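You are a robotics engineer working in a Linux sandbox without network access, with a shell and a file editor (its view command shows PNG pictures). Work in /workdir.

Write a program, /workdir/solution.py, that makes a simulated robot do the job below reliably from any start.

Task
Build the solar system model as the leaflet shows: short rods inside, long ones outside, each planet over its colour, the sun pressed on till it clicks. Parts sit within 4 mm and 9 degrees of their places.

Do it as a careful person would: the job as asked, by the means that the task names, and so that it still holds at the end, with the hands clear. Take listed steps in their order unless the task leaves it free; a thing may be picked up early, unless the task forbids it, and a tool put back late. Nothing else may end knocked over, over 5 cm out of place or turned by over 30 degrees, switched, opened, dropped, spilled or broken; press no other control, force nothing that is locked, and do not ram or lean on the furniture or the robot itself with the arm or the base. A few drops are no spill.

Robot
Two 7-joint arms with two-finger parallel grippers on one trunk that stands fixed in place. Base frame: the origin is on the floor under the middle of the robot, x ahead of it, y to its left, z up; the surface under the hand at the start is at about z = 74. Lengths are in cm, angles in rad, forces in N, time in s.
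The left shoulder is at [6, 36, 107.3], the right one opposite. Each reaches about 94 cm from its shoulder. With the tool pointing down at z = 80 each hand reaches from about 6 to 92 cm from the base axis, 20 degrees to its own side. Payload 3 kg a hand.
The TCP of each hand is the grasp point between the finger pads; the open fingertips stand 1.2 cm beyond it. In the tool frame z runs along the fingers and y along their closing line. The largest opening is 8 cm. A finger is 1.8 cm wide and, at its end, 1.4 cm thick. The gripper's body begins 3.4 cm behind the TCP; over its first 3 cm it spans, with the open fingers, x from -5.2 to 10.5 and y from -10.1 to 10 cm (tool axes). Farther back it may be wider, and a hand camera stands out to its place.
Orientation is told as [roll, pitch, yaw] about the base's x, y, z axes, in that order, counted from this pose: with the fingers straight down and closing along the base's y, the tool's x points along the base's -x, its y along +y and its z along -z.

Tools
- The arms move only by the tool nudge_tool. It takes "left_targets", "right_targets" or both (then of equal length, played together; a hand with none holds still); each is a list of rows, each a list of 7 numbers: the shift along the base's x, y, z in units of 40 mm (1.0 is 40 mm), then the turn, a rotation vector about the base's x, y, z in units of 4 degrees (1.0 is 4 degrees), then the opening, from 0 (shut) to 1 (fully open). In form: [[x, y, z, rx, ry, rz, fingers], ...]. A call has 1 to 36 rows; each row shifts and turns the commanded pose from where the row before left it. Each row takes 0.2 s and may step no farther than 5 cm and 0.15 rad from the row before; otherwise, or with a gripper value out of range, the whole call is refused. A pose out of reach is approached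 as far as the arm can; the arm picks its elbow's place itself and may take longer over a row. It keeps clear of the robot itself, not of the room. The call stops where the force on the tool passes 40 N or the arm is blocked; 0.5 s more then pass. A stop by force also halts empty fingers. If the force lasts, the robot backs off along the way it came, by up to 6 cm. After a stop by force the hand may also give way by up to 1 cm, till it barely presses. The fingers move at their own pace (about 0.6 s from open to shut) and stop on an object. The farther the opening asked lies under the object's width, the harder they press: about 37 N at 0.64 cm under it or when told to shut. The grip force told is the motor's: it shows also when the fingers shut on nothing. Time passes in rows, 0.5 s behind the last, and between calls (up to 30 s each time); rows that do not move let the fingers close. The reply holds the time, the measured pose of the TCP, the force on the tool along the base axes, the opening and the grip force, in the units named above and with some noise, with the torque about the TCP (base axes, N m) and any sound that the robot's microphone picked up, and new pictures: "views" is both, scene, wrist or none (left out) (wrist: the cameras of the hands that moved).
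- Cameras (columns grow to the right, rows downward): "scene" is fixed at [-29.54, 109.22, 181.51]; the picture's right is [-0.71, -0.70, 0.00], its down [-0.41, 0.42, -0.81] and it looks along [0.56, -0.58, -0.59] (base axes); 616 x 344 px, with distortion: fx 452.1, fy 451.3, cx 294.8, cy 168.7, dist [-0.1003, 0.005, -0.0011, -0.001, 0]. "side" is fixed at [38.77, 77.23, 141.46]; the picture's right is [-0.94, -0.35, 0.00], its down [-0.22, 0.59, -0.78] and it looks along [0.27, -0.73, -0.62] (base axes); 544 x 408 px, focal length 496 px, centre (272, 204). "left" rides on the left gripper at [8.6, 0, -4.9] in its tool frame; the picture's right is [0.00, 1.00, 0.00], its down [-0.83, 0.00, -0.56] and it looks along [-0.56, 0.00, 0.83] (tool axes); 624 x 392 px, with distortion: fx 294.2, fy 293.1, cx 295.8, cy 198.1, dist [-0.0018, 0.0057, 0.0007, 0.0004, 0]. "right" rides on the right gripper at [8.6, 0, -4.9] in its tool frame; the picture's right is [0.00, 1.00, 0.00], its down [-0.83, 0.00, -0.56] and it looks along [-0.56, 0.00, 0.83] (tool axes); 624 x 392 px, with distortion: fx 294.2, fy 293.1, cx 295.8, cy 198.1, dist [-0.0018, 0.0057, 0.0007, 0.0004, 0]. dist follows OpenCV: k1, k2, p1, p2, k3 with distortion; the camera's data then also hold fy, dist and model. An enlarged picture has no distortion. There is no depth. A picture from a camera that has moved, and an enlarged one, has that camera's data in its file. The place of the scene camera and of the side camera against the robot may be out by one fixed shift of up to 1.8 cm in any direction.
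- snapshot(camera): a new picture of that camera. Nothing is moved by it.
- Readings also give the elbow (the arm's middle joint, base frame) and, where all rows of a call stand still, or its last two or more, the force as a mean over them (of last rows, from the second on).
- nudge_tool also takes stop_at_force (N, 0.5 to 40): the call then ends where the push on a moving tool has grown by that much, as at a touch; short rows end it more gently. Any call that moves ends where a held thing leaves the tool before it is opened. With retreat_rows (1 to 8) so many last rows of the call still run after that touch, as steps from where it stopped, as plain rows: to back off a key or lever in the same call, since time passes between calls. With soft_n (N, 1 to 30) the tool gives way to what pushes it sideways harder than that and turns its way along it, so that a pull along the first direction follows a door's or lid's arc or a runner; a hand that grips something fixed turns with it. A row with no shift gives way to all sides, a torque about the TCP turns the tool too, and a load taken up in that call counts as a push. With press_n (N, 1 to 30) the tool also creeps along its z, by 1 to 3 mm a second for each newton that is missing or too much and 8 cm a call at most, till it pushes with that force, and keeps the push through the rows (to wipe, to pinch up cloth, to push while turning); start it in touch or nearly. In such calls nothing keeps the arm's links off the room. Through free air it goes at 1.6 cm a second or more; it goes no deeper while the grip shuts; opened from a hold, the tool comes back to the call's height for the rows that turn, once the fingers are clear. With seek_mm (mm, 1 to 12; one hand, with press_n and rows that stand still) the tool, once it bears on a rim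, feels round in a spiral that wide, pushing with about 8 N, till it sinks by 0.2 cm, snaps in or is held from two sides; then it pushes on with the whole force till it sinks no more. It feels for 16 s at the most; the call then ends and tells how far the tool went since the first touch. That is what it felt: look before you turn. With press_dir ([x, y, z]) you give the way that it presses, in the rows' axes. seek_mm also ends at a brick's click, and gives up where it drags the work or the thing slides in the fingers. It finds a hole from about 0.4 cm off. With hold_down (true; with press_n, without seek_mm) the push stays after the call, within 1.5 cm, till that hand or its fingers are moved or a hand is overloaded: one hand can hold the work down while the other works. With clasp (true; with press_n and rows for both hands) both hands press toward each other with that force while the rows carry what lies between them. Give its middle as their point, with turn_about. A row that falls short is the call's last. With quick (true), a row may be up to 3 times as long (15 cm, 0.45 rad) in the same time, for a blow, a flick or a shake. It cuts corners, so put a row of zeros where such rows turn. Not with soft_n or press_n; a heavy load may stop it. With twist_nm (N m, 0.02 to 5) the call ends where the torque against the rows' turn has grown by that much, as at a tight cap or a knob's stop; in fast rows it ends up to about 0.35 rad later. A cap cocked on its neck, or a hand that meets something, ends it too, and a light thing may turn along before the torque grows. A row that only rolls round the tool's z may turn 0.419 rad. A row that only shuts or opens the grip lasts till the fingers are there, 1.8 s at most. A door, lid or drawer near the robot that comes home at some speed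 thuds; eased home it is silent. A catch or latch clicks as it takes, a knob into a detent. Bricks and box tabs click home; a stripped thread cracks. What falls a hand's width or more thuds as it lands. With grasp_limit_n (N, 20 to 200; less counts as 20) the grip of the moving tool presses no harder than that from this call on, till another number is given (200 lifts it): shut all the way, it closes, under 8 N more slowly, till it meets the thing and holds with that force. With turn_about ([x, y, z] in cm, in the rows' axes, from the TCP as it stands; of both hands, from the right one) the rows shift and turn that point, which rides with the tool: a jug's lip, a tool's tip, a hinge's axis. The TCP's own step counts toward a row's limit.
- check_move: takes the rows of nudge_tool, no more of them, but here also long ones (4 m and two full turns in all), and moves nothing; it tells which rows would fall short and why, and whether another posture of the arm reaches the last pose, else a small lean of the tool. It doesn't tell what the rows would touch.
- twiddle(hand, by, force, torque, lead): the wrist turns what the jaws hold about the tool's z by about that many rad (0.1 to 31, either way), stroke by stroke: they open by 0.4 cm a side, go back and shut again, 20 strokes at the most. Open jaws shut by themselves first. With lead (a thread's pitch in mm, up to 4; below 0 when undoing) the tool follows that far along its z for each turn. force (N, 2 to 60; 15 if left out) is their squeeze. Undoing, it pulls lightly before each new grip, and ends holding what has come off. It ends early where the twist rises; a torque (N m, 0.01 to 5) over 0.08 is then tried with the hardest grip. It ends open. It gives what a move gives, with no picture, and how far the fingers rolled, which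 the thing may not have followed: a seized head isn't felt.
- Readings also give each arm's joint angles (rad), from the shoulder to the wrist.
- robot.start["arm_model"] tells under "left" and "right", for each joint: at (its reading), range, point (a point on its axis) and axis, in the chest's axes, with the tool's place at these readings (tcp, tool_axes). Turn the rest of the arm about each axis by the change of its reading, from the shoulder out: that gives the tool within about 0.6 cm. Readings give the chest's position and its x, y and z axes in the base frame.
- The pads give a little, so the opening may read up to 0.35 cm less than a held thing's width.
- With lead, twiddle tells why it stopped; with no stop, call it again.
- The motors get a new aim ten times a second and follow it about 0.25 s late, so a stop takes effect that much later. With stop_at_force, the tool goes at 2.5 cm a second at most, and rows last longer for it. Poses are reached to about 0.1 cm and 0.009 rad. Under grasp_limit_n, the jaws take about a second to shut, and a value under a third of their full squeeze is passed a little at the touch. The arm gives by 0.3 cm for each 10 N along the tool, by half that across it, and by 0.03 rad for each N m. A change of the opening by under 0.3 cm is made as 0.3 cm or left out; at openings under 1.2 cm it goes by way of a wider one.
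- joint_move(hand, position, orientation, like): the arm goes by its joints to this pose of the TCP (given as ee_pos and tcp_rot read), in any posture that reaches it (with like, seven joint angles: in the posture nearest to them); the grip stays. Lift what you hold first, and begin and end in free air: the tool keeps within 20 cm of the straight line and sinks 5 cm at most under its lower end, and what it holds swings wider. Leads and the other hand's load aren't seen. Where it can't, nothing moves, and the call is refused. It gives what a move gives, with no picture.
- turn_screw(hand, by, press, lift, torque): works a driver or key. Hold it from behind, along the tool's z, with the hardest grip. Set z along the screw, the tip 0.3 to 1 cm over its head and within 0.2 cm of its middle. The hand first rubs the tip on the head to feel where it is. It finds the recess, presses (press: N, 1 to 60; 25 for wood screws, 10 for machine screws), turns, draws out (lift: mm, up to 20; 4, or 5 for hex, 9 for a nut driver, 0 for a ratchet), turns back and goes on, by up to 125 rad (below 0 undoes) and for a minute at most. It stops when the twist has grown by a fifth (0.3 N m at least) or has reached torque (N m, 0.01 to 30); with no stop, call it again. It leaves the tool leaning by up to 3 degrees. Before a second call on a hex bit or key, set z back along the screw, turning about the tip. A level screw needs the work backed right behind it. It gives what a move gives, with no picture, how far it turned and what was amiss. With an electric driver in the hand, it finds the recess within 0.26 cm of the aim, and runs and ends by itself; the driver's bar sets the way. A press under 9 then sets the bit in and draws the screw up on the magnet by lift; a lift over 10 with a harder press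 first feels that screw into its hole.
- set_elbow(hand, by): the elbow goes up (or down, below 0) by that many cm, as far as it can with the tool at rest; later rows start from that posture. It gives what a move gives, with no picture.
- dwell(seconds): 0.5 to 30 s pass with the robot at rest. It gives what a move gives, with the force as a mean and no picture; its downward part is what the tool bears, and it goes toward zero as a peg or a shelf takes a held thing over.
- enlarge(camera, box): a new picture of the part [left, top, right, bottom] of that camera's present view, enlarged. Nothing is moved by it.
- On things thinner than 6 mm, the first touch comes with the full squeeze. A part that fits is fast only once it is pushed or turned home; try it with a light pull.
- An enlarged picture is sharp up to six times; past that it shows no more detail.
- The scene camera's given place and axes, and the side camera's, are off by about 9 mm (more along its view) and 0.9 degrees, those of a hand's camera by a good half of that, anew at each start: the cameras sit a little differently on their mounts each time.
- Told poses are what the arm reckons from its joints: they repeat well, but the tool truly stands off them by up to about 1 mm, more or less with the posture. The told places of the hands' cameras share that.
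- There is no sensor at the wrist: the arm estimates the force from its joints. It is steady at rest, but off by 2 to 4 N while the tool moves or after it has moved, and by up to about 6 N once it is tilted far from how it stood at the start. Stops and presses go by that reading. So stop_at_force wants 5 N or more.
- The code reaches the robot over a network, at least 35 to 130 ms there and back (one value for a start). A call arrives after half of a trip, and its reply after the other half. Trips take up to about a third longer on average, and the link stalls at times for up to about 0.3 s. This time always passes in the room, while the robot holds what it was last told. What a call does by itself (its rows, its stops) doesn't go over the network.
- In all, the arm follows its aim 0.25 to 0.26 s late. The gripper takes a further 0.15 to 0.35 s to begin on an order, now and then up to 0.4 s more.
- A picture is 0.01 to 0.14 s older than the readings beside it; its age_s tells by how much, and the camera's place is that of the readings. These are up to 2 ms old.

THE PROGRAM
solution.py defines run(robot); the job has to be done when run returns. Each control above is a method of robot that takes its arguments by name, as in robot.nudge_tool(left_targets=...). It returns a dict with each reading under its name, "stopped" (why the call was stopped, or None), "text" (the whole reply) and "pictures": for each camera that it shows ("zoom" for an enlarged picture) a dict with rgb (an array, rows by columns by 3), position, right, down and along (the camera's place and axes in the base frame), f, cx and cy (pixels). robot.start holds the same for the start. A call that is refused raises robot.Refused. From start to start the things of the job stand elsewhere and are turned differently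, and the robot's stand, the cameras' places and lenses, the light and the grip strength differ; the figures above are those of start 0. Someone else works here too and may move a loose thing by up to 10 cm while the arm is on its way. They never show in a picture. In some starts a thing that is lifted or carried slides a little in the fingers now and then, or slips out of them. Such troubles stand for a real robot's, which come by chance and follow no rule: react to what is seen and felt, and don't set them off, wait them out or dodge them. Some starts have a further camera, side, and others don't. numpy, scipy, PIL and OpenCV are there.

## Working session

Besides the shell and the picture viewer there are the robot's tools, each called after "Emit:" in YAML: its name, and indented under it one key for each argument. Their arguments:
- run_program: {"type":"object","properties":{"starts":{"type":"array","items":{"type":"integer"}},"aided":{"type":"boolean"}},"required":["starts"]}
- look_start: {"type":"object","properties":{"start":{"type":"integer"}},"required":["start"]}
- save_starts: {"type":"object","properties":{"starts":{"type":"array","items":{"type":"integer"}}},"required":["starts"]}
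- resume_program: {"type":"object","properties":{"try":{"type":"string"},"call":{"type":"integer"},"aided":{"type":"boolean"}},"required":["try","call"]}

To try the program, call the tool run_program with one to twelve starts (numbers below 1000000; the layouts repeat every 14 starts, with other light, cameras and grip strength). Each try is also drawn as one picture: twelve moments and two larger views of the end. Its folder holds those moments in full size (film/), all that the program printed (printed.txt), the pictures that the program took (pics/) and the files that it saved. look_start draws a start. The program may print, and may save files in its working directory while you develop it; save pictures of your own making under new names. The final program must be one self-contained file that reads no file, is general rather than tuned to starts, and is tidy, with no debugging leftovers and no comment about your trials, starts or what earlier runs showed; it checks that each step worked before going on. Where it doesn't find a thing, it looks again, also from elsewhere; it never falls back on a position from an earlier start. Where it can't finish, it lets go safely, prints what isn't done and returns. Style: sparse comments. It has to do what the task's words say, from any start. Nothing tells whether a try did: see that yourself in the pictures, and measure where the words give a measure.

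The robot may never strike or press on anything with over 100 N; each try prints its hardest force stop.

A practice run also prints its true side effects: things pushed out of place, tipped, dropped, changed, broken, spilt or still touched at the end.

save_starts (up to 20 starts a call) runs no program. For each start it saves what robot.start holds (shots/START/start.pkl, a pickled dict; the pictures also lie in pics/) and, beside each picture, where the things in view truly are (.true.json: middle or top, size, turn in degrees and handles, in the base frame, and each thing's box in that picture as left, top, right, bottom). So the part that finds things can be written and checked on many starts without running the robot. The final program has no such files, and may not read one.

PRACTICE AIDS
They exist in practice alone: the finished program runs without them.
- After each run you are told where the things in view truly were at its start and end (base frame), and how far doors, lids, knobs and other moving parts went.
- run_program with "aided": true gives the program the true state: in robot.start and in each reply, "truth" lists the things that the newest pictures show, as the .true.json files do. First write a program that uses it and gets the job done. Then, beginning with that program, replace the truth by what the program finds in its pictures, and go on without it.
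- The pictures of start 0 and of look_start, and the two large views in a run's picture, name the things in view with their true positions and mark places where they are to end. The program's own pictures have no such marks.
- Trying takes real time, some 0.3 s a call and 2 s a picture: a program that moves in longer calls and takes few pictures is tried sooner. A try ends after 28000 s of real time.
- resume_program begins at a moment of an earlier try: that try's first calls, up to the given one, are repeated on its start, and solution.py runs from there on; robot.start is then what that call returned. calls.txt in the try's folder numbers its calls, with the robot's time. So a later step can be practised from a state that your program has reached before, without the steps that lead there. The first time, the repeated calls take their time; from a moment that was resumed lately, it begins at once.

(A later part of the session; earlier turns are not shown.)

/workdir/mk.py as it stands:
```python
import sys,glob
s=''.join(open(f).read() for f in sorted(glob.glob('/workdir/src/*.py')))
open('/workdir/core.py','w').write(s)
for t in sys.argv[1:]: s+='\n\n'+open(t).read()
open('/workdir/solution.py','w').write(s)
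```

```bash
cd /workdir && sed -n 1,330p src/j_build.py
```

```text
# ---------------------------------------------------------------- the job

class Builder:
    def __init__(self, robot):
        self.robot = robot
        self.arms = [Arm(robot, "left"), Arm(robot, "right")]
        self.table, self.shunned, self.done, self.clicked = None, [], [], False

    # ---- moving about

    def gap_along(self, arm, poses):
        """The least room that the hand and its load have on the way through the poses, and their lowest point."""
        positions, rotations = (np.concatenate(part) for part in zip(*arm.path(poses[1:], 0.8, poses[0])))
        balls = self.table.balls(arm.held)
        gap, low = clearance(self.table, positions, rotations, max(arm.width, arm.opening), balls).min(), positions[:, 2].min() - 1.5
        if arm.held:
            own = arm.held.balls(*arm.hold)
            points = positions[:, None] + own[:, :3] @ rotations.transpose(0, 2, 1)
            room = np.minimum((dist(points[:, :, None], balls[:, :3]) - balls[:, 3]).min(-1), points[..., 2] - self.table.ground(points))
            gap, low = min(gap, (room - own[:, 3]).min()), min(low, (points[..., 2] - own[:, 3]).min())
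        return gap, low

    def routes(self, arm, pos, rot):
        """Up as far as needed, across and down: straight, or by way of an easy pose, or drawing in on the way up."""
        (p0, r0), lowest = arm.aim, max(arm.aim[0][2], pos[2])
        inward = unit(((p0 + pos) / 2 - arm.shoulder) * [1, 1, 0])
        easy = (arm.shoulder + 62 * inward, attitude(np.degrees(np.arctan2(inward[1], inward[0])), 15))
        floor = self.table.level + 6.5 * (dist(p0[:2], pos[:2]) > 3)
        for first in (p0, p0 - 4 * unit((p0 - arm.shoulder) * [1, 1, 0])):
            for between in ([], [easy], [(easy[0], r0), (easy[0], rot)]):
                for height in np.arange(lowest, max(lowest, 104) + 0.1, 1.0):
                    level = [(np.r_[p[:2], height], r) for p, r in [(first, r0)] + between + [(pos, rot)]]
                    gap, low = self.gap_along(arm, level)
                    if gap > 1.0 and low > floor:
                        if first is p0 or self.gap_along(arm, [arm.aim, level[0]])[0] > 0.3:
                            yield level[int(dist(level[0][0], p0) < 0.05):] + [(pos, rot)] * int(height > pos[2] + 0.05)
                        break

    def make_room(self, arm):
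        for other in self.arms:
            if other is not arm and dist(other.pos, other.home[0]) > 1:
                self.travel(other, *other.home, False)

    def travel(self, arm, pos, rot, alone=True, again=True):
        if alone:
            self.make_room(arm)
        for poses in self.routes(arm, pos, rot):
            legs = arm.path(poses, 2.6 if arm.held else 4.0)
            if arm.can_follow(legs):
                return self.check(arm, arm.follow(legs), pos)
        if again:
            self.check(arm, arm.move(np.r_[arm.pos[:2], self.table.level + 28], arm.rot))
            if arm.pos[2] > self.table.level + 24:
                arm.unwind()
                return self.travel(arm, pos, rot, alone, False)
        self.shunned.append((arm.side, pos, rot))
        raise Trouble(f"the {arm.side} hand has no way to {np.round(pos)}")

    def check(self, arm, reply, pos=None):
        if arm.held and (arm.width < arm.held.width - 0.8 or arm.width < 0.3):
            part, arm.held = arm.held, None
            part.doubtful = part.name == "the sun"
            part.lose()
            raise Trouble(f"{part.name} slipped from the fingers")
        if reply["stopped"] or pos is not None and dist(arm.pos, pos) > 0.6:
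            raise Trouble(f"the {arm.side} hand fell short")

    def settle(self, arm, pos, rot):
        """Goes to the pose and takes up what is left of the way."""
        self.check(arm, arm.move(pos, rot, 1.2, stop_at_force=15), pos)
        for _ in range(2):
            if dist(arm.pos[:2], pos[:2]) > 0.05:
                self.check(arm, arm.shift((pos - arm.pos) * [0.8, 0.8, 0], free=False, stop_at_force=15))

    def sink(self, arm, z):
        """Straight down and slowly, till z or a touch."""
        stopped = arm.shift((z - arm.pos[2]) * UP, step=0.22, stop_at_force=12, free=False)["stopped"]
        self.check(arm, {"stopped": None})
        return stopped

    def rise(self, arm, by):
        self.check(arm, arm.move(arm.pos + by * UP, arm.rot, 1.2))

    # ---- mapping the table

    def sweep(self, arm, further):
        arm.opening, shots = 8.0, []
        for x, y, heading in ((64, 48, -10), (73, 36, 0), (63, 22, 10), (72, 10, 15), (64, 0, 25)):
            arm.move([x + further, -arm.sign * y, 95], attitude(arm.sign * heading, 34), 4.0)
            shots.append(arm.look())
        return shots

    def look_at(self, target, way):
        """Brings a hand's camera to face the target from that way off it, or else from nearer by. Gives that arm."""
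        for back in (0, 7, 14):
            for arm in sorted(self.arms, key=lambda arm: dist(arm.shoulder, target)):
                eye = target + way - back * unit((target - arm.shoulder) * [1, 1, 0])
                off = angle(ATTITUDES @ arm.mount[1][:, 2], target - eye)
                rots = ATTITUDES[off < 7]
                places = eye - rots @ arm.mount[0]
                cost = arm.strain(places, rots) + (angle(rots[:, :, 0], arm.rot[:, 0]) / 120) ** 2 + (off[off < 7] / 7) ** 2
                cost[clearance(self.table, places, rots, 8.0, self.table.balls()) < 2] = np.inf
                if cost.min(initial=99) < 12 and not arm.held:
                    arm.opening = 8.0
                    with suppress(Trouble):
                        self.travel(arm, places[cost.argmin()], rots[cost.argmin()])
                        return arm
        raise Trouble(f"no camera gets to see {np.round(target)}")

    def survey(self):
        """Finds the base, sets the cameras right and maps the table."""
        for arm in self.arms:
            if arm.pos[2] < 100:
                arm.shift((100 - arm.pos[2]) * UP)
            arm.unwind()
        shots, bases = [], []
        for arm in self.arms:
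            own, found = [], []
            for further in (0.0, 5.0, -5.0):
                own += self.sweep(arm, further)
                arm.fix = np.median([mount_from_pads(shot) for shot in own[-3:]], 0)
                found = [(shot, *find_base(shot.correct(arm.fix), TABLE_Z + MAT_H + BASE_H)) for shot in own]
                found = sorted((f for f in found if f[2] > 0.4), key=lambda f: dist(f[0].pos[:2], f[1][:2]))[:3]
                if found:
                    break
            arm.move(*arm.home, 4.0)
            if not found:
                raise Trouble("the base is not in sight")
            arm.fix, seen = calibrate([f[0] for f in found], [f[1] for f in found])
            arm.mat = mat_tint(found[0][0], seen[0])
            for shot in own:
                shot.correct(arm.fix).mat = arm.mat
            shots.append(own)
            bases.append(seen.mean(0))
        base = np.r_[np.mean(bases, 0)[:3], bases[0][3] + np.sin(bases[1][3] - bases[0][3]) / 2]
        for arm, own, seen in zip(self.arms, shots, bases):
            arm.offset = (seen - base)[:3]
            for shot in own:
                shot.pos = shot.pos - arm.offset
        shots = shots[0] + shots[1]
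        self.table = table = Table(base, shots)
        self.find_balls(shots)
        self.find_holders(shots)
        pegs = [foot for score, foot in peaks(table, shots, 0, peg_score, table.unclaimed(0.3) & (table.mat.ravel() > 0), 16)
                if score > 0.26]
        # A ball may stand on a peg that does not show.
        pegs += [p.foot for p in table.parts[:9] if p.pos is not None and table.ground(p.pos) > table.level]
        table.pegs = np.reshape([np.r_[foot + 0.25 * UP, PEG_R] for foot in pegs], (-1, 4))
        for part in table.parts:
            if part.pos is None:
                self.search(part)

    def find_balls(self, shots):
        table = self.table
        found = [(score, pos, part) for part in table.parts[:9] for score, pos in
                 peaks(table, shots, part.drop + 0.05, lambda s, c: ball_score(s, part, c),
                       table.unclaimed(0.6 * part.radius), 3, part.radius + 1)]
        for score, pos, part in sorted(found, key=lambda f: -f[0]):
            taken = any(dist(pos, p.pos) < 0.8 * (p.radius + part.radius) for p in table.parts if p.pos is not None)
            if score > 0.33 and part.pos is None and not taken:
                part.pos, part.axis = pos, UP

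    def find_holders(self, shots):
        table = self.table
        allowed = table.unclaimed(0.7) & (table.ground(table.cells) < table.base[2])
        feet = [foot for score, foot in peaks(table, shots, 0, holder_score, allowed, 11) if score > 0.2]
        for foot in sorted(feet[:8], key=lambda foot: foot[1]) + feet[8:]:
            holder = Spot("holder", foot + HOLDER_H * UP)
            if len(table.holders) < 8 and self.read_spot(holder, (10, 0, 20)):
                table.holders.append(holder)

    def read_spot(self, spot, way):
        """Looks at a holder or socket at a slant and notes the rod in it. Tells whether the spot is there."""
        foot = spot.top - (HOLDER_H if spot.kind == "holder" else SOCKET_H) * UP
        with suppress(Trouble):
            arm = self.look_at(foot + 5 * UP, way)
            shot = arm.chart(foot + 5.3 * UP, 3.8)
            if spot.kind == "holder":
                foot, score = measure_holder(shot, foot)
                if score < 0.3:
                    return False
                spot.top = foot + HOLDER_H * UP
            length = standing_rod(shot, foot)
            rods = [p for p in self.table.parts if p.is_rod and p.pos is None and 2 * p.drop == length]
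            for rod in rods[:1]:
                rod.pos, rod.axis, rod.spot, rod.inspected = spot.seat(rod), UP, spot, True
            return True
        return False

    def find_base_again(self):
        table = self.table
        for aside in ((0, 0, 0), (-4, 8, 0), (-4, -8, 0)):
            arm = self.look_at(table.base[:3] + aside, 34 * UP)
            shot = arm.chart()
            base, share = fit_base(shot, table.base, table.load(), (7, 3.5, 2, 1.5))
            if share < 0.5:
                base, share = find_base(shot, table.base[2])
            if share > 0.4:
                table.move_base(base)
                return arm
        raise Trouble("the base is not in sight")

    def search(self, part):
        """Looks where the part was last seen, then around that place, then all over the table."""
        table, last = self.table, part.last
        spots = table.holders + table.sockets if part.is_rod else [table.goal_of(part)]
        for spot in spots:
            near = last is not None and dist(spot.top[:2], last[:2]) < 2.5
            if not table.part_at(spot) and part.is_rod and (near or spot.kind == "holder" and not spot.emptied):
                self.read_spot(spot, table.free_view(spot.top + 3 * UP, 1.0, 10))
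            elif near and not part.is_rod:
                part.pos, part.axis, part.spot = spot.seat(part), UP, spot
                with suppress(Trouble):
                    self.confirm(None, part)
            if part.pos is not None:
                return
        places = [] if last is None else [last + aside for aside in ((0, 0, 0), (-10, 8, 0), (4, -9, 0))]
        places += [table.base[:3] + [dx, dy, 0] for dy, dx in ((0, -14), (0, 8), (25, -14), (25, 6), (48, -8), (-25, -14), (-25, 6), (-48, -8))]
        for place in places:
            with suppress(Trouble):
                shot = self.look_at(np.r_[place[:2], table.level], 32 * UP).chart()
                for _, part.pos, part.axis in loose_poses(table, shot, part)[:3]:
                    with suppress(Trouble):
                        return self.inspect(part)
                    part.pos, part.last = None, last

    # ---- measuring

    def measure(self, arm, part, slack=0.6):
        """Measures a resting part from near by. Gives the picture."""
        shot = arm.chart(part.pos, max(part.drop, part.width / 2) + 1.2)
        if not part.is_rod:
            pos, score = measure_ball(shot, part, part.pos, 1.2, slack)
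        elif part.tilt < 20:
            begin = part.spot.depth(part) + 0.6 if part.spot else 0
            pos, _, score = measure_rod(shot, part, part.pos + part.drop * UP, UP, begin, np.eye(6)[:2], [span_of(0.7, 0.04)] * 2)
        else:
            basis = moves_in_plane(part.axis, unit(np.cross(UP, part.axis)))
            pos, part.axis, score = measure_rod(shot, part, part.pos + part.drop * part.axis, part.axis, 0, basis,
                                                [span_of(1.0, 0.1), span_of(0.8, 0.06), span_of(0.12, 0.012)])
        if score < (0.35 if part.is_rod else 0.45):
            part.lose()
            raise Trouble(f"{part.name} is not where it was")
        part.pos = pos
        if not part.is_rod:
            self.judge_axis(shot, part)
            part.skin = skin_of(shot, part, part.pos)
        return shot

    def judge_axis(self, shot, part):
        axis, way = axis_of(shot, part, part.pos, part.axis), unit(part.pos - shot.pos)
        nested = part.spot is not None and part.spot.nests(part)
        if axis is None:
            axis = UP if not nested and (part.axis @ way > 0.7 or not part.inspected) else part.axis
        part.true_axis = angle(axis, UP) < 5 and not nested
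        part.axis = UP if part.true_axis else axis
        height = self.table.ground(part.pos) + (part.drop if part.true_axis else part.radius)
        if way[2] < -0.7 and abs(height - part.pos[2]) < 0.4:
            part.pos = part.pos + way * (height - part.pos[2]) / way[2]

    def inspect(self, part):
        """Looks straight down on a ball, for its hole; on a loose rod also from the side, for its slope."""
        part.inspected, table = False, self.table
        if part.is_rod and part.tilt < 20:
            self.measure(self.look_at(part.pos, table.free_view(part.pos, 1.0, 11)), part)
        else:
            first = self.measure(self.look_at(part.pos, 25 * UP), part, 2.1)
        if part.is_rod and part.tilt > 20:
            ways = 19 * UP + np.outer([11, -11], unit(np.cross(UP, part.axis)))
            way = ways[(ways[:, 0] + 30 * screened(part.pos + ways, part.pos, 2.0, table.balls(part))).argmin()]
            shot = self.look_at(part.pos, way).chart(part.pos, part.drop + 2)
            basis = moves_in_plane(part.axis, unit(np.cross(np.cross(part.axis, first.pos - part.pos), part.axis)))
            pos, axis, score = measure_rod(shot, part, part.pos + part.drop * part.axis, part.axis, 0, basis,
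                                           [span_of(0.6, 0.15), 1.2 + span_of(2.2, 0.1), span_of(0.6, 0.02)])
            if score < 0.3:
                part.lose()
                raise Trouble(f"{part.name} does not show from the side")
            ends = pos + np.outer([-part.drop, part.drop], axis)
            if np.abs(ends[:, 2] - table.ground(pos) - ROD_R).max() < 0.3:
                ends = first.on_level(first.project(ends), table.ground(pos) + ROD_R)
            part.pos, part.axis = ends.mean(0), unit(ends[1] - ends[0])
        part.inspected = True

    def measure_held(self, arm):
        """Measures where a ball sits in the fingers, and how it has rolled there."""
        part = arm.held
        shot = arm.look(part.pos, part.width / 2 + 0.9)
        axis = arm.rot @ arm.hold[1]
        pos, score = measure_ball(shot, part, part.pos, 1.1, 0.9)
        if score < 0.3:
            raise Trouble(f"{part.name} does not show in the fingers")
        roll, fit = roll_of(shot, part, pos, arm.skin[0] @ arm.rot.T, arm.skin[1])
        if fit > 0.45 and angle(roll @ axis, axis) > 3:
            axis, arm.skin = roll @ axis, (arm.skin[0] @ (roll @ arm.rot).T @ arm.rot, arm.skin[1])
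        seen = axis_of(shot, part, pos, axis)
        if seen is not None and angle(seen, axis) > 2:
            axis = seen
        arm.keep(pos, axis)

    def show(self, arm, rot, radius):
        """Holds the part out over the table, in sight of the other hand. Gives that hand's picture."""
        other, table, part = next(a for a in self.arms if a is not arm), self.table, arm.held
        place = np.r_[table.base[0] - 9, 0.5 * table.base[1], table.level + 22]
        self.travel(arm, place - rot @ POCKET, rot)
        eye = attitude(-90 * other.sign, -48)
        other.opening = 8.0
        self.travel(other, place - eye @ ((32 if part.is_rod else 26) * other.mount[1][:, 2] + other.mount[0]), eye, False)
        shot = other.chart(part.pos - arm.offset, radius)
        shot.pos = shot.pos + arm.offset
        return shot

    def examine(self, arm):
        """Lets the other hand's camera see how a rod stands in the fingers, or where a ball's hole is."""
        part = arm.held
        if part.is_rod:
            shot = self.show(arm, attitude(0, 20), part.drop + 2)
            basis = moves_in_plane(part.axis, np.cross(arm.rot[:, 1], part.axis))
            pos, axis, score = measure_rod(shot, part, part.foot, -part.axis, 2.2, basis,
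                                           [span_of(1.8, 0.15), span_of(2.4, 0.08), span_of(0.4, 0.02)])
            if score > 0.4:
                arm.keep(pos, -axis)
        else:
            for heading, lean in ((90, -65), (45, -50), (135, -50), (90, -25)):
                shot = self.show(arm, attitude(-heading * arm.sign, lean), part.width / 2 + 1.5)
                pos, score = measure_ball(shot, part, part.pos, 1.2, 0.3)
                hole, contrast = hole_of(shot, part, pos)
                part.true_axis = score > 0.3 and contrast > 0.35
                if part.true_axis:
```

```bash
cd /workdir && sed -n 330,660p src/j_build.py
```

```text
                if part.true_axis:
                    break
            # A hole that shows nowhere lies under a finger.
            arm.keep(part.pos, -hole if part.true_axis else arm.rot[:, 1])
        part.doubtful = False

    def sight(self, arm, spot):
        """The spot as this arm reckons it from where it stands."""
        table, guess = self.table, spot.top + arm.offset
        if spot.kind == "flat" or unit(guess - arm.pos - arm.rot @ arm.mount[0])[2] > -0.55 or (arm.rot @ arm.mount[1])[2, 2] > -0.55:
            return replace(spot, top=guess)
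        shot = arm.look()
        if spot.kind == "holder":
            foot = guess - HOLDER_H * UP
            x, share = fit_edges([shot], lambda x, s: holder_outline(x, 40), foot, [0.15, 0.15, 0.03], (4, 2, 1.5), arm.held.balls())
            return replace(spot, top=x + HOLDER_H * UP if share > 0.3 else guess)
        shift = np.r_[arm.offset, 0]
        base, share = fit_base(shot, table.base + shift, table.load() + shift, (7, 3.5, 2, 1.5))
        if share < 0.4:
            before = spot.top
            self.find_base_again()
            if dist(spot.top, before) > 0.3:
                raise Trouble("the base has moved")
            self.make_room(arm)
            return replace(spot, top=spot.top + arm.offset)
        return replace(spot, top=with_base(spot.top, table.base, base))

    def confirm(self, arm, part):
        """Checks that the part rests in its seat, from elsewhere if the view is not free. Gives how far it leans off."""
        spot, seat = part.spot, part.spot.seat(part)
        target = seat + part.grip * UP
        eye = arm and Shot(arm, arm.lens, True)
        if (not arm or screened(eye.pos, target, part.radius + 0.2, self.table.balls(part))
                or angle(target - eye.pos, eye.rot[:, 2]) > 28 or part.is_rod and not 15 < angle(eye.pos - target, UP) < 55):
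            arm = self.look_at(target, self.table.free_view(target, part.radius + 0.4, 8, part))
        part.pos = seat
        self.measure(arm, part, 0.9)
        off = part.pos - seat
        if dist(off[:2]) > (0.5 if part.is_rod else 0.8) or not -0.7 < off[2] < 0.4:
            part.spot, part.true_axis = None, part.is_rod
            if part.is_rod:
                part.lose()
            raise Trouble(f"{part.name} is not seated")
        if part.is_rod and spot.kind == "socket":
            self.table.rods[spot.index].top[:2] = spot.top[:2] + off[:2]
        if part.is_rod:
            part.pos = seat
        return off

    # ---- handling

    def take_pose(self, plan, pos):
        part, rot = plan.part, plan.take
        axis = part.axis * np.sign(part.axis @ plan.axis)
        if part.is_rod:
            rot = turn(swing(rot[:, 1], rot[:, 1] - (rot[:, 1] @ axis) * axis)) @ rot
        hold = pos + part.grip * axis - rot @ POCKET
        lift = tips_lift(self.table, hold - plan.arm.offset, rot, part.width + 1.3, nest_floor(part, pos - plan.arm.offset))
        if lift < 0.1 and not part.is_rod and not part.true_axis:
            # A ball that is to be turned is held near the fingertips, which would else meet the ground first.
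            seat = plan.spot.seat(part)
            later = tips_lift(self.table, seat - plan.leave @ POCKET, plan.leave, part.width, nest_floor(part, seat))
            hold = hold + min(later, 0.4) * rot @ plan.leave[2]
        return hold + lift * UP, rot

    def grasp(self, plan):
        arm, part = plan.arm, plan.part
        part.axis = plan.axis
        before = part.pos
        pos, rot = self.take_pose(plan, part.pos + arm.offset)
        arm.opening = part.width + 1.3
        self.travel(arm, pos + LOOK_HEIGHT * UP, rot)
        self.measure(arm, part)
        if dist(part.pos, before) > 0.7 or angle(part.axis, plan.axis) > 12:
            raise Trouble(f"{part.name} lies otherwise than it did")
        pos, rot = self.take_pose(plan, part.pos + arm.offset)
        try:
            self.check(arm, arm.follow(arm.path([(pos + (LOOK_HEIGHT - 0.5) * UP, rot), (pos + 1.2 * UP, rot)], 1.0), stop_at_force=12))
            self.settle(arm, pos + 0.5 * UP, rot)
            if self.sink(arm, pos[2]) or arm.force[2] > 4:
                if arm.pos[2] > pos[2] + 0.3:
                    raise Trouble(f"the fingers do not get down to {part.name}")
                self.rise(arm, 0.08)
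            arm.fingers(0)
            if not -0.55 < arm.width - part.width < 0.15 or arm.width < 0.4:
                raise Trouble(f"the fingers shut to {arm.width} cm on {part.name}")
        except Trouble:
            self.shunned.append((arm.side, pos, rot))
            part.inspected = part.spot is not None
            arm.fingers(part.width + 1.3)
            self.rise(arm, LOOK_HEIGHT)
            raise
        arm.bear(part, part.pos + arm.offset)

    def take(self, plan):
        self.grasp(plan)
        part, spot = plan.part, plan.part.spot
        if spot:
            spot.emptied, part.spot = True, None
        self.rise(plan.arm, (spot.depth(part) if spot else 0.0) + 1.8)

    def leave_pose(self, plan, spot, over):
        arm, part, rot = plan.arm, plan.part, plan.leave
        if not spot.nests(part):
            tip = swing(rot @ arm.hold[1], UP)
            rot = turn(tip * (min(1, 0.04 / max(dist(tip), 1e-6)) if spot.kind == "flat" else 1)) @ rot
        return spot.seat(part) + over * UP - rot @ arm.hold[0], rot

    def hover(self, plan, spot):
        """The lowest pose over the spot in which the camera sees what the hand holds."""
        arm, part, balls = plan.arm, plan.part, self.table.balls(plan.part)
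        for over in spot.depth(part) + np.arange(1.8, 10):
            pos, rot = self.leave_pose(plan, spot, over)
            if not screened(pos + rot @ arm.mount[0], pos + rot @ POCKET, part.radius + 0.4, balls):
                break
        return pos, rot

    def leave(self, plan):
        arm, part = plan.arm, plan.part
        spot, depth = replace(plan.spot, top=plan.spot.top + arm.offset), plan.spot.depth(part)
        self.travel(arm, *self.hover(plan, spot))
        for _ in range(3):
            if not part.is_rod:
                self.measure_held(arm)
            if angle(plan.leave @ arm.hold[1], UP) > (20 if spot.kind == "flat" else 10) and not spot.nests(part):
                raise Trouble(f"{part.name} has turned in the fingers")
            spot = self.sight(arm, plan.spot)
            pos, rot = self.hover(plan, spot)
            if dist(pos[:2], arm.pos[:2]) < 0.4 and dist(turn_of(rot @ arm.rot.T)) < 0.06:
                break
            self.check(arm, arm.move(pos, rot, 1.2), pos)
        pos, rot = self.leave_pose(plan, spot, plan.early)
        pos = pos + UP * tips_lift(self.table, pos - arm.offset, rot, part.width + 0.6, nest_floor(part, plan.spot.seat(part)))
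        try:
            self.lower(arm, pos, rot, self.leave_pose(plan, spot, depth)[0][2], depth > 0)
        except Trouble:
            self.shunned.append((arm.side, pos, rot))
            if arm.held:
                part.doubtful = depth > 0
                self.rise(arm, depth + 0.5)
            raise
        self.release(arm, plan.spot)

    def lower(self, arm, pos, rot, mouth, guided):
        """Lowers the held part to pos. Where it lands on the rim, at the height mouth, it feels around for the hole."""
        for off in np.r_[[np.zeros(3)], 0.16 * ring(4), 0.32 * ring(7)] if guided else [0]:
            self.settle(arm, np.r_[(pos + off)[:2], mouth + 0.5], rot)
            self.sink(arm, pos[2])
            if arm.pos[2] < (mouth - 0.4 if guided else pos[2] + 0.5):
                return
            self.rise(arm, 0.5)
        raise Trouble(f"{arm.held.name} does not go down")

    def press(self, arm):
        """Pushes straight down, giving way sideways, till the snap is heard."""
        for _ in range(14):
            reply = arm.shift(np.r_[0.02 * arm.force[:2], -0.25 if arm.force[2] < 17 else -0.15], free=False)
            if arm.heard_click or reply["stopped"] or arm.force[2] > 35:
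                break
        self.clicked |= arm.heard_click
        arm.move(arm.pos + 0.1 * UP, arm.rot)

    def release(self, arm, spot):
        part = arm.held
        if spot.kind == "pin":
            self.press(arm)
        arm.held = None
        arm.fingers(part.width + 0.6)
        part.pos, part.spot = spot.seat(part), spot if spot.kind != "flat" else None
        part.true_axis, part.inspected = not spot.nests(part), spot.kind != "flat"
        if part.true_axis:
            part.axis = UP
        self.rise(arm, LOOK_HEIGHT)
        if part.spot:
            self.confirm(arm, part)

    def reseat(self, part):
        """Takes hold of a seated ball again, to set its rod upright or to press the sun home."""
        spot = part.spot
        plan = self.choose(self.planner().grips(part))
        self.grasp(plan)
        arm, foot = plan.arm, spot.top if spot.kind == "pin" else self.table.sockets[spot.index].top
        spot.top = np.r_[foot[:2], spot.top[2]]
        arm.shift((foot + arm.offset - part.pos) * [1, 1, 0], step=0.15, free=False, stop_at_force=12)
        self.release(arm, spot)

    # ---- the steps

    def planner(self):
        return Planner(self.table, self.arms, self.shunned)

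    def choose(self, plans):
        """The best of the plans that the arm can follow."""
        for plan in sorted(plans, key=lambda plan: plan.cost)[:6]:
            arm, part = plan.arm, plan.part
            seat = plan.spot.seat(part) + (part.grip + plan.early) * UP - plan.leave @ POCKET
            poses = [] if arm.held else [self.take_pose(plan, part.pos)]
            poses = [(p + over * UP, r) for p, r in poses + [(seat, plan.leave)] for over in (7, 0, 7)]
            self.make_room(arm)
            if arm.can_follow(arm.path(poses[:-1], 4.0)):
                return plan
        if plans:
            return min(plans, key=lambda plan: plan.cost)
        raise Trouble("no hand can make the next move")

    def sits_true(self, part):
        if part.spot.kind == "pin":
            return self.clicked
        return part.is_rod or dist(part.pos[:2], self.table.sockets[part.spot.index].top[:2]) < 0.3

    def advance(self, goal, candidates):
        """Makes one move toward having one of the candidates at the goal."""
        arm = next((arm for arm in self.arms if arm.held), None)
        if arm:
            if arm.held.doubtful:
                self.examine(arm)
            return self.leave(self.choose(self.planner().next_moves([arm.held], goal)))
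        if self.table.part_at(goal) in candidates:
            return self.reseat(self.table.part_at(goal))
        for part in candidates:
            if part.pos is None:
                self.search(part)
            if part.pos is None:
                raise Trouble(f"{part.name} is not in sight")
            if self.table.part_at(goal) in candidates:
                return
        parts = [p for p in candidates if p.spot not in self.done]
        parts = [p for p in parts if p.spot is None] or parts
        if not parts[0].inspected:
            self.inspect(parts[0])
        plan = self.choose(self.planner().next_moves(parts[:1] if parts[0].spot is None else parts, goal))
        self.take(plan)
        if not plan.part.doubtful:
            self.leave(plan)

    def fill(self, goal, candidates):
        """Brings one of the candidates to the goal. Tells whether it is there."""
        failures = reseats = 0
        for _ in range(30):
            part = self.table.part_at(goal)
            if part in candidates:
                reseats += 1
                if reseats > 2 or self.sits_true(part):
                    return True
            try:
                self.advance(goal, candidates)
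            except (Trouble, self.robot.Refused) as trouble:
                print(f"{trouble}; trying again")
                failures += 1
                if failures > 8:
                    break
        return False

    def audit(self, steps):
        """Looks at the whole model once more, and opens the steps again whose ball does not sit as it should."""
        arm = self.find_base_again()
        for goal, (part, *_) in steps:
            if not part.is_rod:
                with suppress(Trouble):
                    self.confirm(arm, part)
                if part.spot is not goal or not self.sits_true(part):
                    self.done.remove(goal)

    def steps(self):
        table = self.table
        steps = [(table.pin, table.parts[:1])]
        for group, rods in ((range(4), table.parts[9:13]), (range(4, 8), table.parts[13:17])):
            store = np.mean([rod.pos for rod in rods if rod.pos is not None] or [table.base[:3]], 0)
            shoulder = min((arm.shoulder for arm in self.arms), key=lambda s: dist(s, store))
            steps += [(table.sockets[k], rods) for k in sorted(group, key=lambda k: -dist(table.sockets[k].top, shoulder))]
            steps += [(table.rods[k], [table.parts[k + 1]]) for k in group]
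        return steps

    def work(self):
        steps = self.steps()
        for _ in range(3):
            for goal, candidates in steps:
                if goal not in self.done:
                    if not self.fill(goal, candidates):
                        return
                    self.done.append(goal)
            self.audit(steps)
            if len(self.done) == len(steps):
                return

    def put_down(self, arm):
        """Rests what the hand still holds on a free place and lets go."""
        part = arm.held
        spot = self.table.flat_spots(part, part.pos, 1)[0]
        own = part.balls()
        under = arm.pos[2] - min((own[:, 2] - own[:, 3]).min(), arm.pos[2] - 1.5)
        self.travel(arm, spot.top + (under + 8) * UP, arm.rot)
        self.sink(arm, spot.top[2] + under)
        arm.held = None
        arm.fingers(part.width + 1.3)
        part.lose()
        self.rise(arm, LOOK_HEIGHT)

    def finish(self):
        if self.table is None:
            return print("not done: the whole model")
        for arm in sorted(self.arms, key=lambda arm: not arm.held):
            with suppress(Trouble, self.robot.Refused):
                if arm.held:
                    self.put_down(arm)
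            with suppress(Trouble, self.robot.Refused):
                self.travel(arm, *arm.home, False)
        left = [parts[0].name for goal, parts in self.steps() if goal not in self.done]
        print("not done: " + ", ".join(left) if left else "the model is built")
        if not self.clicked:
            print("the sun's click was not heard")


def run(robot):
    builder = Builder(robot)
    try:
        builder.survey()
        builder.work()
    except (Trouble, robot.Refused) as trouble:
        print(trouble)
    builder.finish()
```

```bash
cd /workdir && python3 mk.py t_log.py && python3 -c "import solution" && cat /tmp/a.py; ls runs | tail -8
```

```text
import sys,time; sys.path.insert(0,'/workdir')
from dv import *
import solution as S, core
for run in ('026_start17','026_start24'):
    B=S._load(None,f'/workdir/runs/{run}/state50.pkl'); T=B.table
    for s in [s for s in logshots(run) if s.n>52 and s.grain<1.1]:
        for p in (T.parts[9],T.parts[13]):
            t=time.time(); r=core.loose_poses(T,s,p)
            print(s.n,p.name,f'{time.time()-t:.1f}s',[(round(float(f[0]),2),f[1][:2].round(1).tolist(),'up' if f[2][2] else round(np.degrees(np.arctan2(f[2][1],f[2][0])))) for f in r])
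024_start18
024_start19
024_start22
025_start17
025_start23
025_start24
026_start17
026_start24
```

Emit:
run_program:
  starts: [5,30]
  aided: true

```text
start 5: the program ran to its end; ended at 373 s after 210 calls; force stops 0; side effects: none; picture: runs/027_start5/film.png
truly, at the start (base frame, cm): model base middle [78.5, 1.0, 79.2], turned -90.0 degrees; short rod middle [68.5, 39.5, 77.3], turned -90.0 degrees; grey planet middle [57.9, 30.7, 75.0], turned 91.0 degrees; short rod middle [68.5, 33.7, 77.3], turned -90.0 degrees; yellow planet middle [56.7, 23.4, 75.3], turned -143.0 degrees; short rod middle [68.5, 27.9, 77.3], turned -90.0 degrees; blue and green planet middle [63.5, 20.4, 76.1], turned 101.0 degrees; short rod middle [68.5, 22.1, 77.3], turned -90.0 degrees; red planet middle [74.6, 36.4, 75.7], turned 11.0 degrees; long rod middle [68.5, -19.5, 79.1], turned -90.0 degrees; striped brown planet middle [55.0, -27.8, 76.5], turned -108.0 degrees; long rod middle [68.5, -25.3, 79.1], turned -90.0 degrees; ringed planet middle [83.8, -46.6, 75.9], turned -14.0 degrees; long rod middle [68.5, -31.1, 79.1], turned -90.0 degrees; teal planet middle [85.5, -20.0, 76.4], turned -90.0 degrees; long rod middle [68.5, -36.9, 79.1], turned -90.0 degrees
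truly, at the end (base frame, cm): model base middle [78.5, 1.0, 79.2], turned -90.0 degrees; short rod middle [73.3, 1.0, 79.1], turned -141.0 degrees; grey planet middle [74.7, 2.2, 77.4], turned 28.0 degrees; short rod middle [77.8, 8.6, 79.1], turned -89.0 degrees; yellow planet middle [56.7, 23.4, 75.3], turned -143.0 degrees; short rod middle [73.2, -5.9, 79.1], turned -150.0 degrees; blue and green planet middle [63.5, 20.4, 76.1], turned 101.0 degrees; short rod middle [83.2, -3.3, 79.1], turned -53.0 degrees; red planet middle [74.6, 36.4, 75.7], turned 11.0 degrees; long rod middle [68.5, -19.5, 79.1], turned -90.0 degrees; striped brown planet middle [55.0, -27.8, 76.5], turned -108.0 degrees; long rod middle [68.5, -25.3, 79.1], turned -90.0 degrees; ringed planet middle [83.8, -46.6, 75.9], turned -14.0 degrees; long rod middle [68.5, -31.1, 79.1], turned -90.0 degrees; teal planet middle [85.5, -20.0, 76.4], turned -90.0 degrees; long rod middle [68.5, -36.9, 79.1], turned -90.0 degrees
cpu 90 done 5

start 30: the program ran to its end; ended at 942 s after 547 calls; force stops 0; side effects: none; picture: runs/027_start30/film.png
truly, at the start (base frame, cm): model base middle [78.5, -9.0, 79.2], turned -90.0 degrees; short rod middle [68.5, 29.5, 77.3], turned -90.0 degrees; grey planet middle [73.5, 16.1, 75.6], turned -94.0 degrees; short rod middle [68.5, 23.7, 77.3], turned -90.0 degrees; yellow planet middle [59.0, 6.9, 75.3], turned -67.0 degrees; short rod middle [68.5, 17.9, 77.3], turned -90.0 degrees; blue and green planet middle [73.3, 10.0, 76.1], turned 107.0 degrees; short rod middle [68.5, 12.1, 77.3], turned -90.0 degrees; red planet middle [76.3, 21.3, 75.7], turned 126.0 degrees; long rod middle [68.5, -29.5, 79.1], turned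 -90.0 degrees; striped brown planet middle [73.3, -32.9, 77.1], turned -10.0 degrees; long rod middle [68.5, -35.3, 79.1], turned -90.0 degrees; ringed planet middle [82.3, -47.8, 76.5], turned 84.0 degrees; long rod middle [68.5, -41.1, 79.1], turned -90.0 degrees; teal planet middle [85.5, -30.0, 76.4], turned -90.0 degrees; long rod middle [68.5, -46.9, 79.1], turned -90.0 degrees
truly, at the end (base frame, cm): model base middle [78.5, -9.0, 79.2], turned -90.0 degrees; short rod middle [73.3, -9.0, 79.1], turned -158.0 degrees; grey planet middle [73.3, -9.0, 81.6], turned -71.0 degrees; short rod middle [77.8, -1.4, 79.1], turned -135.0 degrees; yellow planet middle [83.2, -13.3, 81.6], turned -82.0 degrees; short rod middle [73.2, -16.0, 79.1], turned -115.0 degrees; blue and green planet middle [77.8, -1.4, 81.6], turned 62.0 degrees; short rod middle [83.2, -13.3, 79.1], turned -111.0 degrees; red planet middle [73.2, -16.0, 81.6], turned 66.0 degrees; long rod middle [84.8, 3.2, 80.9], turned -112.0 degrees; striped brown planet middle [88.4, -7.2, 85.9], turned 5.0 degrees; long rod middle [88.4, -7.2, 80.9], turned -62.0 degrees; ringed planet middle [69.0, -2.9, 85.3], turned 80.0 degrees; long rod middle [81.7, -21.0, 80.9], turned -46.0 degrees; teal planet middle [81.7, -21.0, 85.2], turned -68.0 degrees; long rod middle [69.0, -2.9, 80.9], turned -81.0 degrees
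cpu 84 done 17
```

```bash
cd /workdir && python3 lg.py 027 | head -150
```

```text
== 027_start30
#145 measure_rod [-0.09,-0.01,0.0] tilt 0.0 0.48
#191 seated Mercury [-0.05,-0.03,0.22] 0
#381 measure_ball Saturn [-0.37,0.15,-0.17] 0.97
#393 measure_ball Saturn [-0.39,0.24,-0.06] 0.70
#393 roll_of 30.2 0.68
#393 axis_of 5.4 vs 4.0
#396 TRUTH Saturn held [0.41,-0.26,0.28] tilt 5 believed 0
#396 axis_of 2.0 vs 3.6
#399 call right [69.13,-2.92,86.58] [1.8,-1.2,0.2] 5.45 stopped
#432 axis_of 134.9 vs 134.9
#433 PLAN Neptune [55.74,-29.99,75.66] tilt 135 right holder None [68.61,-29.42,76.52] 23/-20 128/55 early 0.00 cost 54.9
#437 axis_of 128.3 vs 6.7
#454 seated Neptune [-0.1,-0.08,-0.27] 54
#455 PLAN Neptune [68.51,-29.5,77.9] tilt 54 right flat None [67.53,-11.94,76.32] 120/-15 15/40 early 0.00 cost 17.1
#458 axis_of 56.8 vs 3.3
#506 seated Mercury [0.2,-0.03,0.15] 0
#519 measure_ball Mercury [-0.36,-0.07,-0.04] 0.87
#529 RESEAT Mercury
#547 PRINT the model is built
== 027_start5
#87 measure_rod [-0.08,0.17,0.0] tilt 0.0 0.49
#138 TRUTH a short rod [78.0,8.7,82.5] [-5.27,12.03,3.47] tilt 1 believed 0
#139 sight [-0.2,-0.03,-0.02]
#145 seated a short rod [-0.21,-0.03,0.0] 0
#183 TRUTH Mercury held [0.1,0.02,0.2] tilt 5 believed 0
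#183 measure_ball Mercury [-0.55,-0.04,-0.48] 0.66
#183 roll_of 11.1 0.39
#186 TRUTH Mercury held [0.58,0.01,0.7] tilt 4 believed 0
#186 roll_of 12.6 0.42
#191 TRUTH Mercury [74.4,2.6,77.4] [0.98,1.54,-4.75] tilt 155 believed 0
#197 measure_ball Mercury [-1.01,0.2,-0.7] 0.39
#197 PRINT Mercury is not where it was; trying again
#200 measure_ball Mercury [-0.41,0.92,-0.13] 0.43
#203 loose_poses [(np.float64(0.6),'[74.95,2.39,77.13]','[0.0,0.0,1.0]'),(np.float64(0.48),'[74.75,2.19,78.88]','[0.0,0.0,1.0]'),(np.float64(0.31),'[97.75,
#206 axis_of 180.0 vs 180.0
#206 SEARCH Mercury [74.7,2.18,77.37] [-0.0,-0.0,-1.0]
#206 PRINT no hand can make the next move; trying again
#206 PRINT no hand can make the next move; trying again
#206 PRINT no hand can make the next move; trying again
#206 PRINT no hand can make the next move; trying again
#206 PRINT no hand can make the next move; trying again
#206 PRINT no hand can make the next move; trying again
#206 PRINT no hand can make the next move; trying again
#206 PRINT no hand can make the next move; trying again
#210 PRINT not done: Mercury,Venus,Earth,Mars,a long rod,a long rod,a long rod,a long rod,Jupiter,Saturn,Uranus,Neptune
```

```bash
cd /workdir && python3 lg.py 027_start5 170-206; python3 dv.py 027_start5 178,183,186,197,200,206 3 .8; python3 lg.py 027_start30 378-402; python3 lg.py 027_start30 500-547
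```

```text
== 027_start5
#171 PLAN Mercury [57.86,30.77,74.68] tilt 0 right rod 0 [73.33,0.95,81.78] 30/20 0/20 early 0.15 cost 7.9
#174 measure_ball Mercury [-0.02,-0.12,0.01] 0.94
#180 took 1.95 [-0.11,0.0,0.77] [0.34,-0.0,-0.94]
#183 TRUTH Mercury held [0.1,0.02,0.2] tilt 5 believed 0
#183 measure_ball Mercury [-0.55,-0.04,-0.48] 0.66
#183 roll_of 11.1 0.39
#183 held [-0.79,0.04,1.04] [0.34,-0.0,-0.94]
#184 fit_base [78.52,0.96,76.31,-0.0] 0.75
#184 sight [-0.04,0.0,-0.0]
#186 TRUTH Mercury held [0.58,0.01,0.7] tilt 4 believed 0
#186 measure_ball Mercury [0.01,-0.02,0.0] 0.79
#186 roll_of 12.6 0.42
#186 held [-0.79,0.06,1.04] [0.34,-0.0,-0.94]
#187 fit_base [78.54,1.0,76.33,-0.0] 0.81
#187 sight [-0.03,0.04,0.01]
#190 call right [73.8,1.12,83.25] [0.9,0.6,6.9] 1.92 
#191 TRUTH Mercury [74.4,2.6,77.4] [0.98,1.54,-4.75] tilt 155 believed 0
#197 measure_ball Mercury [-1.01,0.2,-0.7] 0.39
#197 PRINT Mercury is not where it was; trying again
#200 measure_ball Mercury [-0.41,0.92,-0.13] 0.43
#203 loose_poses [(np.float64(0.6),'[74.95,2.39,77.13]','[0.0,0.0,1.0]'),(np.float64(0.48),'[74.75,2.19,78.88]','[0.0,0.0,1.0]'),(np.float64(0.31),'[97.75,
#206 measure_ball Mercury [-0.25,-0.22,-0.1] 0.87
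#206 axis_of 180.0 vs 180.0
#206 SEARCH Mercury [74.7,2.18,77.37] [-0.0,-0.0,-1.0]
#206 PRINT no hand can make the next move; trying again
#206 PRINT no hand can make the next move; trying again
#206 PRINT no hand can make the next move; trying again
#206 PRINT no hand can make the next move; trying again
#206 PRINT no hand can make the next move; trying again
#206 PRINT no hand can make the next move; trying again
#206 PRINT no hand can make the next move; trying again
#206 PRINT no hand can make the next move; trying again
== 027_start30
#378 measure_ball Jupiter [-0.14,0.03,0.04] 0.96
#378 axis_of 2.6 vs 2.6
#378 seated Jupiter [-0.14,0.03,0.04] 0
#381 measure_ball Saturn [-0.37,0.15,-0.17] 0.97
#381 axis_of 0.2 vs 0.2
#382 PLAN Saturn [82.36,-47.79,76.32] tilt 0 right rod 5 [69.0,-2.91,85.32] -30/20 -30/20 early 0.15 cost 13.3
#385 measure_ball Saturn [-0.05,0.06,0.03] 0.92
#385 axis_of 0.5 vs 0.5
#390 took 5.54 [0.2,-0.0,-0.17] [0.34,-0.0,-0.94]
#393 TRUTH Saturn held [0.01,-0.0,0.1] tilt 1 believed 0
#393 measure_ball Saturn [-0.39,0.24,-0.06] 0.70
#393 roll_of 30.2 0.68
#393 axis_of 5.4 vs 4.0
#393 held [-0.26,-0.01,-0.27] [0.43,0.01,-0.9]
#394 fit_base [78.48,-8.98,76.28,-0.0] 0.76
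#394 sight [-0.0,0.01,-0.01]
#396 TRUTH Saturn held [0.41,-0.26,0.28] tilt 5 believed 0
#396 measure_ball Saturn [0.23,-0.15,0.16] 0.72
#396 roll_of 13.2 0.84
#396 axis_of 2.0 vs 3.6
#396 held [0.06,0.0,-0.3] [0.4,-0.02,-0.92]
#397 fit_base [78.54,-8.99,76.32,-0.0] 0.76
#397 sight [0.05,-0.02,0.03]
#399 call right [69.13,-2.92,86.58] [1.8,-1.2,0.2] 5.45 stopped
== 027_start30
#504 fit_base [78.6,-8.92,76.3,0.0] 0.75
#505 measure_ball the sun [-0.03,-0.03,0.08] 0.99
#505 seated the sun [-0.03,-0.03,0.08] 0
#506 measure_ball Mercury [0.2,-0.03,0.15] 0.76
#506 seated Mercury [0.2,-0.03,0.15] 0
#507 measure_ball Venus [-0.08,-0.07,0.13] 0.93
#507 seated Venus [-0.08,-0.07,0.13] 0
#508 measure_ball Earth [0.01,-0.03,0.06] 0.89
#508 seated Earth [0.01,-0.03,0.06] 0
#509 measure_ball Mars [-0.05,-0.01,0.1] 0.94
#509 seated Mars [-0.05,-0.01,0.1] 0
#510 measure_ball Jupiter [-0.07,-0.04,-0.14] 0.94
#510 axis_of 1.6 vs 1.6
#510 seated Jupiter [-0.07,-0.04,-0.14] 0
#511 measure_ball Saturn [-0.05,0.06,-0.08] 0.89
#511 axis_of 0.5 vs 0.5
#511 seated Saturn [-0.05,0.06,-0.08] 0
#512 measure_ball Uranus [-0.1,-0.03,-0.0] 0.98
#512 axis_of 0.6 vs 0.6
#512 seated Uranus [-0.1,-0.03,-0.0] 0
#513 measure_ball Neptune [-0.04,0.06,-0.08] 0.99
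#513 axis_of 1.1 vs 1.1
#513 seated Neptune [-0.04,0.06,-0.08] 0
#516 PLAN Mercury [73.72,-8.95,81.5] tilt 0 left rod 0 [73.52,-8.92,81.8] 158/-20 158/-20 early 0.00 cost 13.7
#519 measure_ball Mercury [-0.36,-0.07,-0.04] 0.87
#526 call left [73.33,-8.82,82.03] [-0.9,-0.5,-1.3] 2.06 
#529 measure_ball Mercury [-0.01,-0.08,0.13] 0.89
#529 seated Mercury [-0.01,-0.08,0.13] 0
#529 RESEAT Mercury
#534 fit_base [78.57,-8.94,76.32,0.0] 0.75
#535 measure_ball the sun [-0.03,-0.02,0.08] 0.99
#535 seated the sun [-0.03,-0.02,0.08] 0
#536 measure_ball Mercury [0.16,-0.01,-0.02] 0.75
#536 seated Mercury [0.16,-0.01,-0.02] 0
#537 measure_ball Venus [-0.08,-0.06,0.12] 0.93
#537 seated Venus [-0.08,-0.06,0.12] 0
#538 measure_ball Earth [0.01,-0.02,0.04] 0.90
#538 seated Earth [0.01,-0.02,0.04] 0
#539 measure_ball Mars [-0.05,0.02,0.13] 0.92
#539 seated Mars [-0.05,0.02,0.13] 0
#540 measure_ball Jupiter [-0.09,-0.03,-0.13] 0.94
#540 axis_of 1.6 vs 1.6
#540 seated Jupiter [-0.09,-0.03,-0.13] 0
#541 measure_ball Saturn [-0.01,0.06,-0.02] 0.93
#541 axis_of 0.4 vs 0.4
#541 seated Saturn [-0.01,0.06,-0.02] 0
#542 measure_ball Uranus [-0.11,-0.01,-0.01] 0.98
#542 axis_of 0.5 vs 0.5
#542 seated Uranus [-0.11,-0.01,-0.01] 0
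#543 measure_ball Neptune [0.0,0.06,-0.09] 0.99
#543 axis_of 0.9 vs 0.9
#543 seated Neptune [0.0,0.06,-0.09] 0
#547 PRINT the model is built
```

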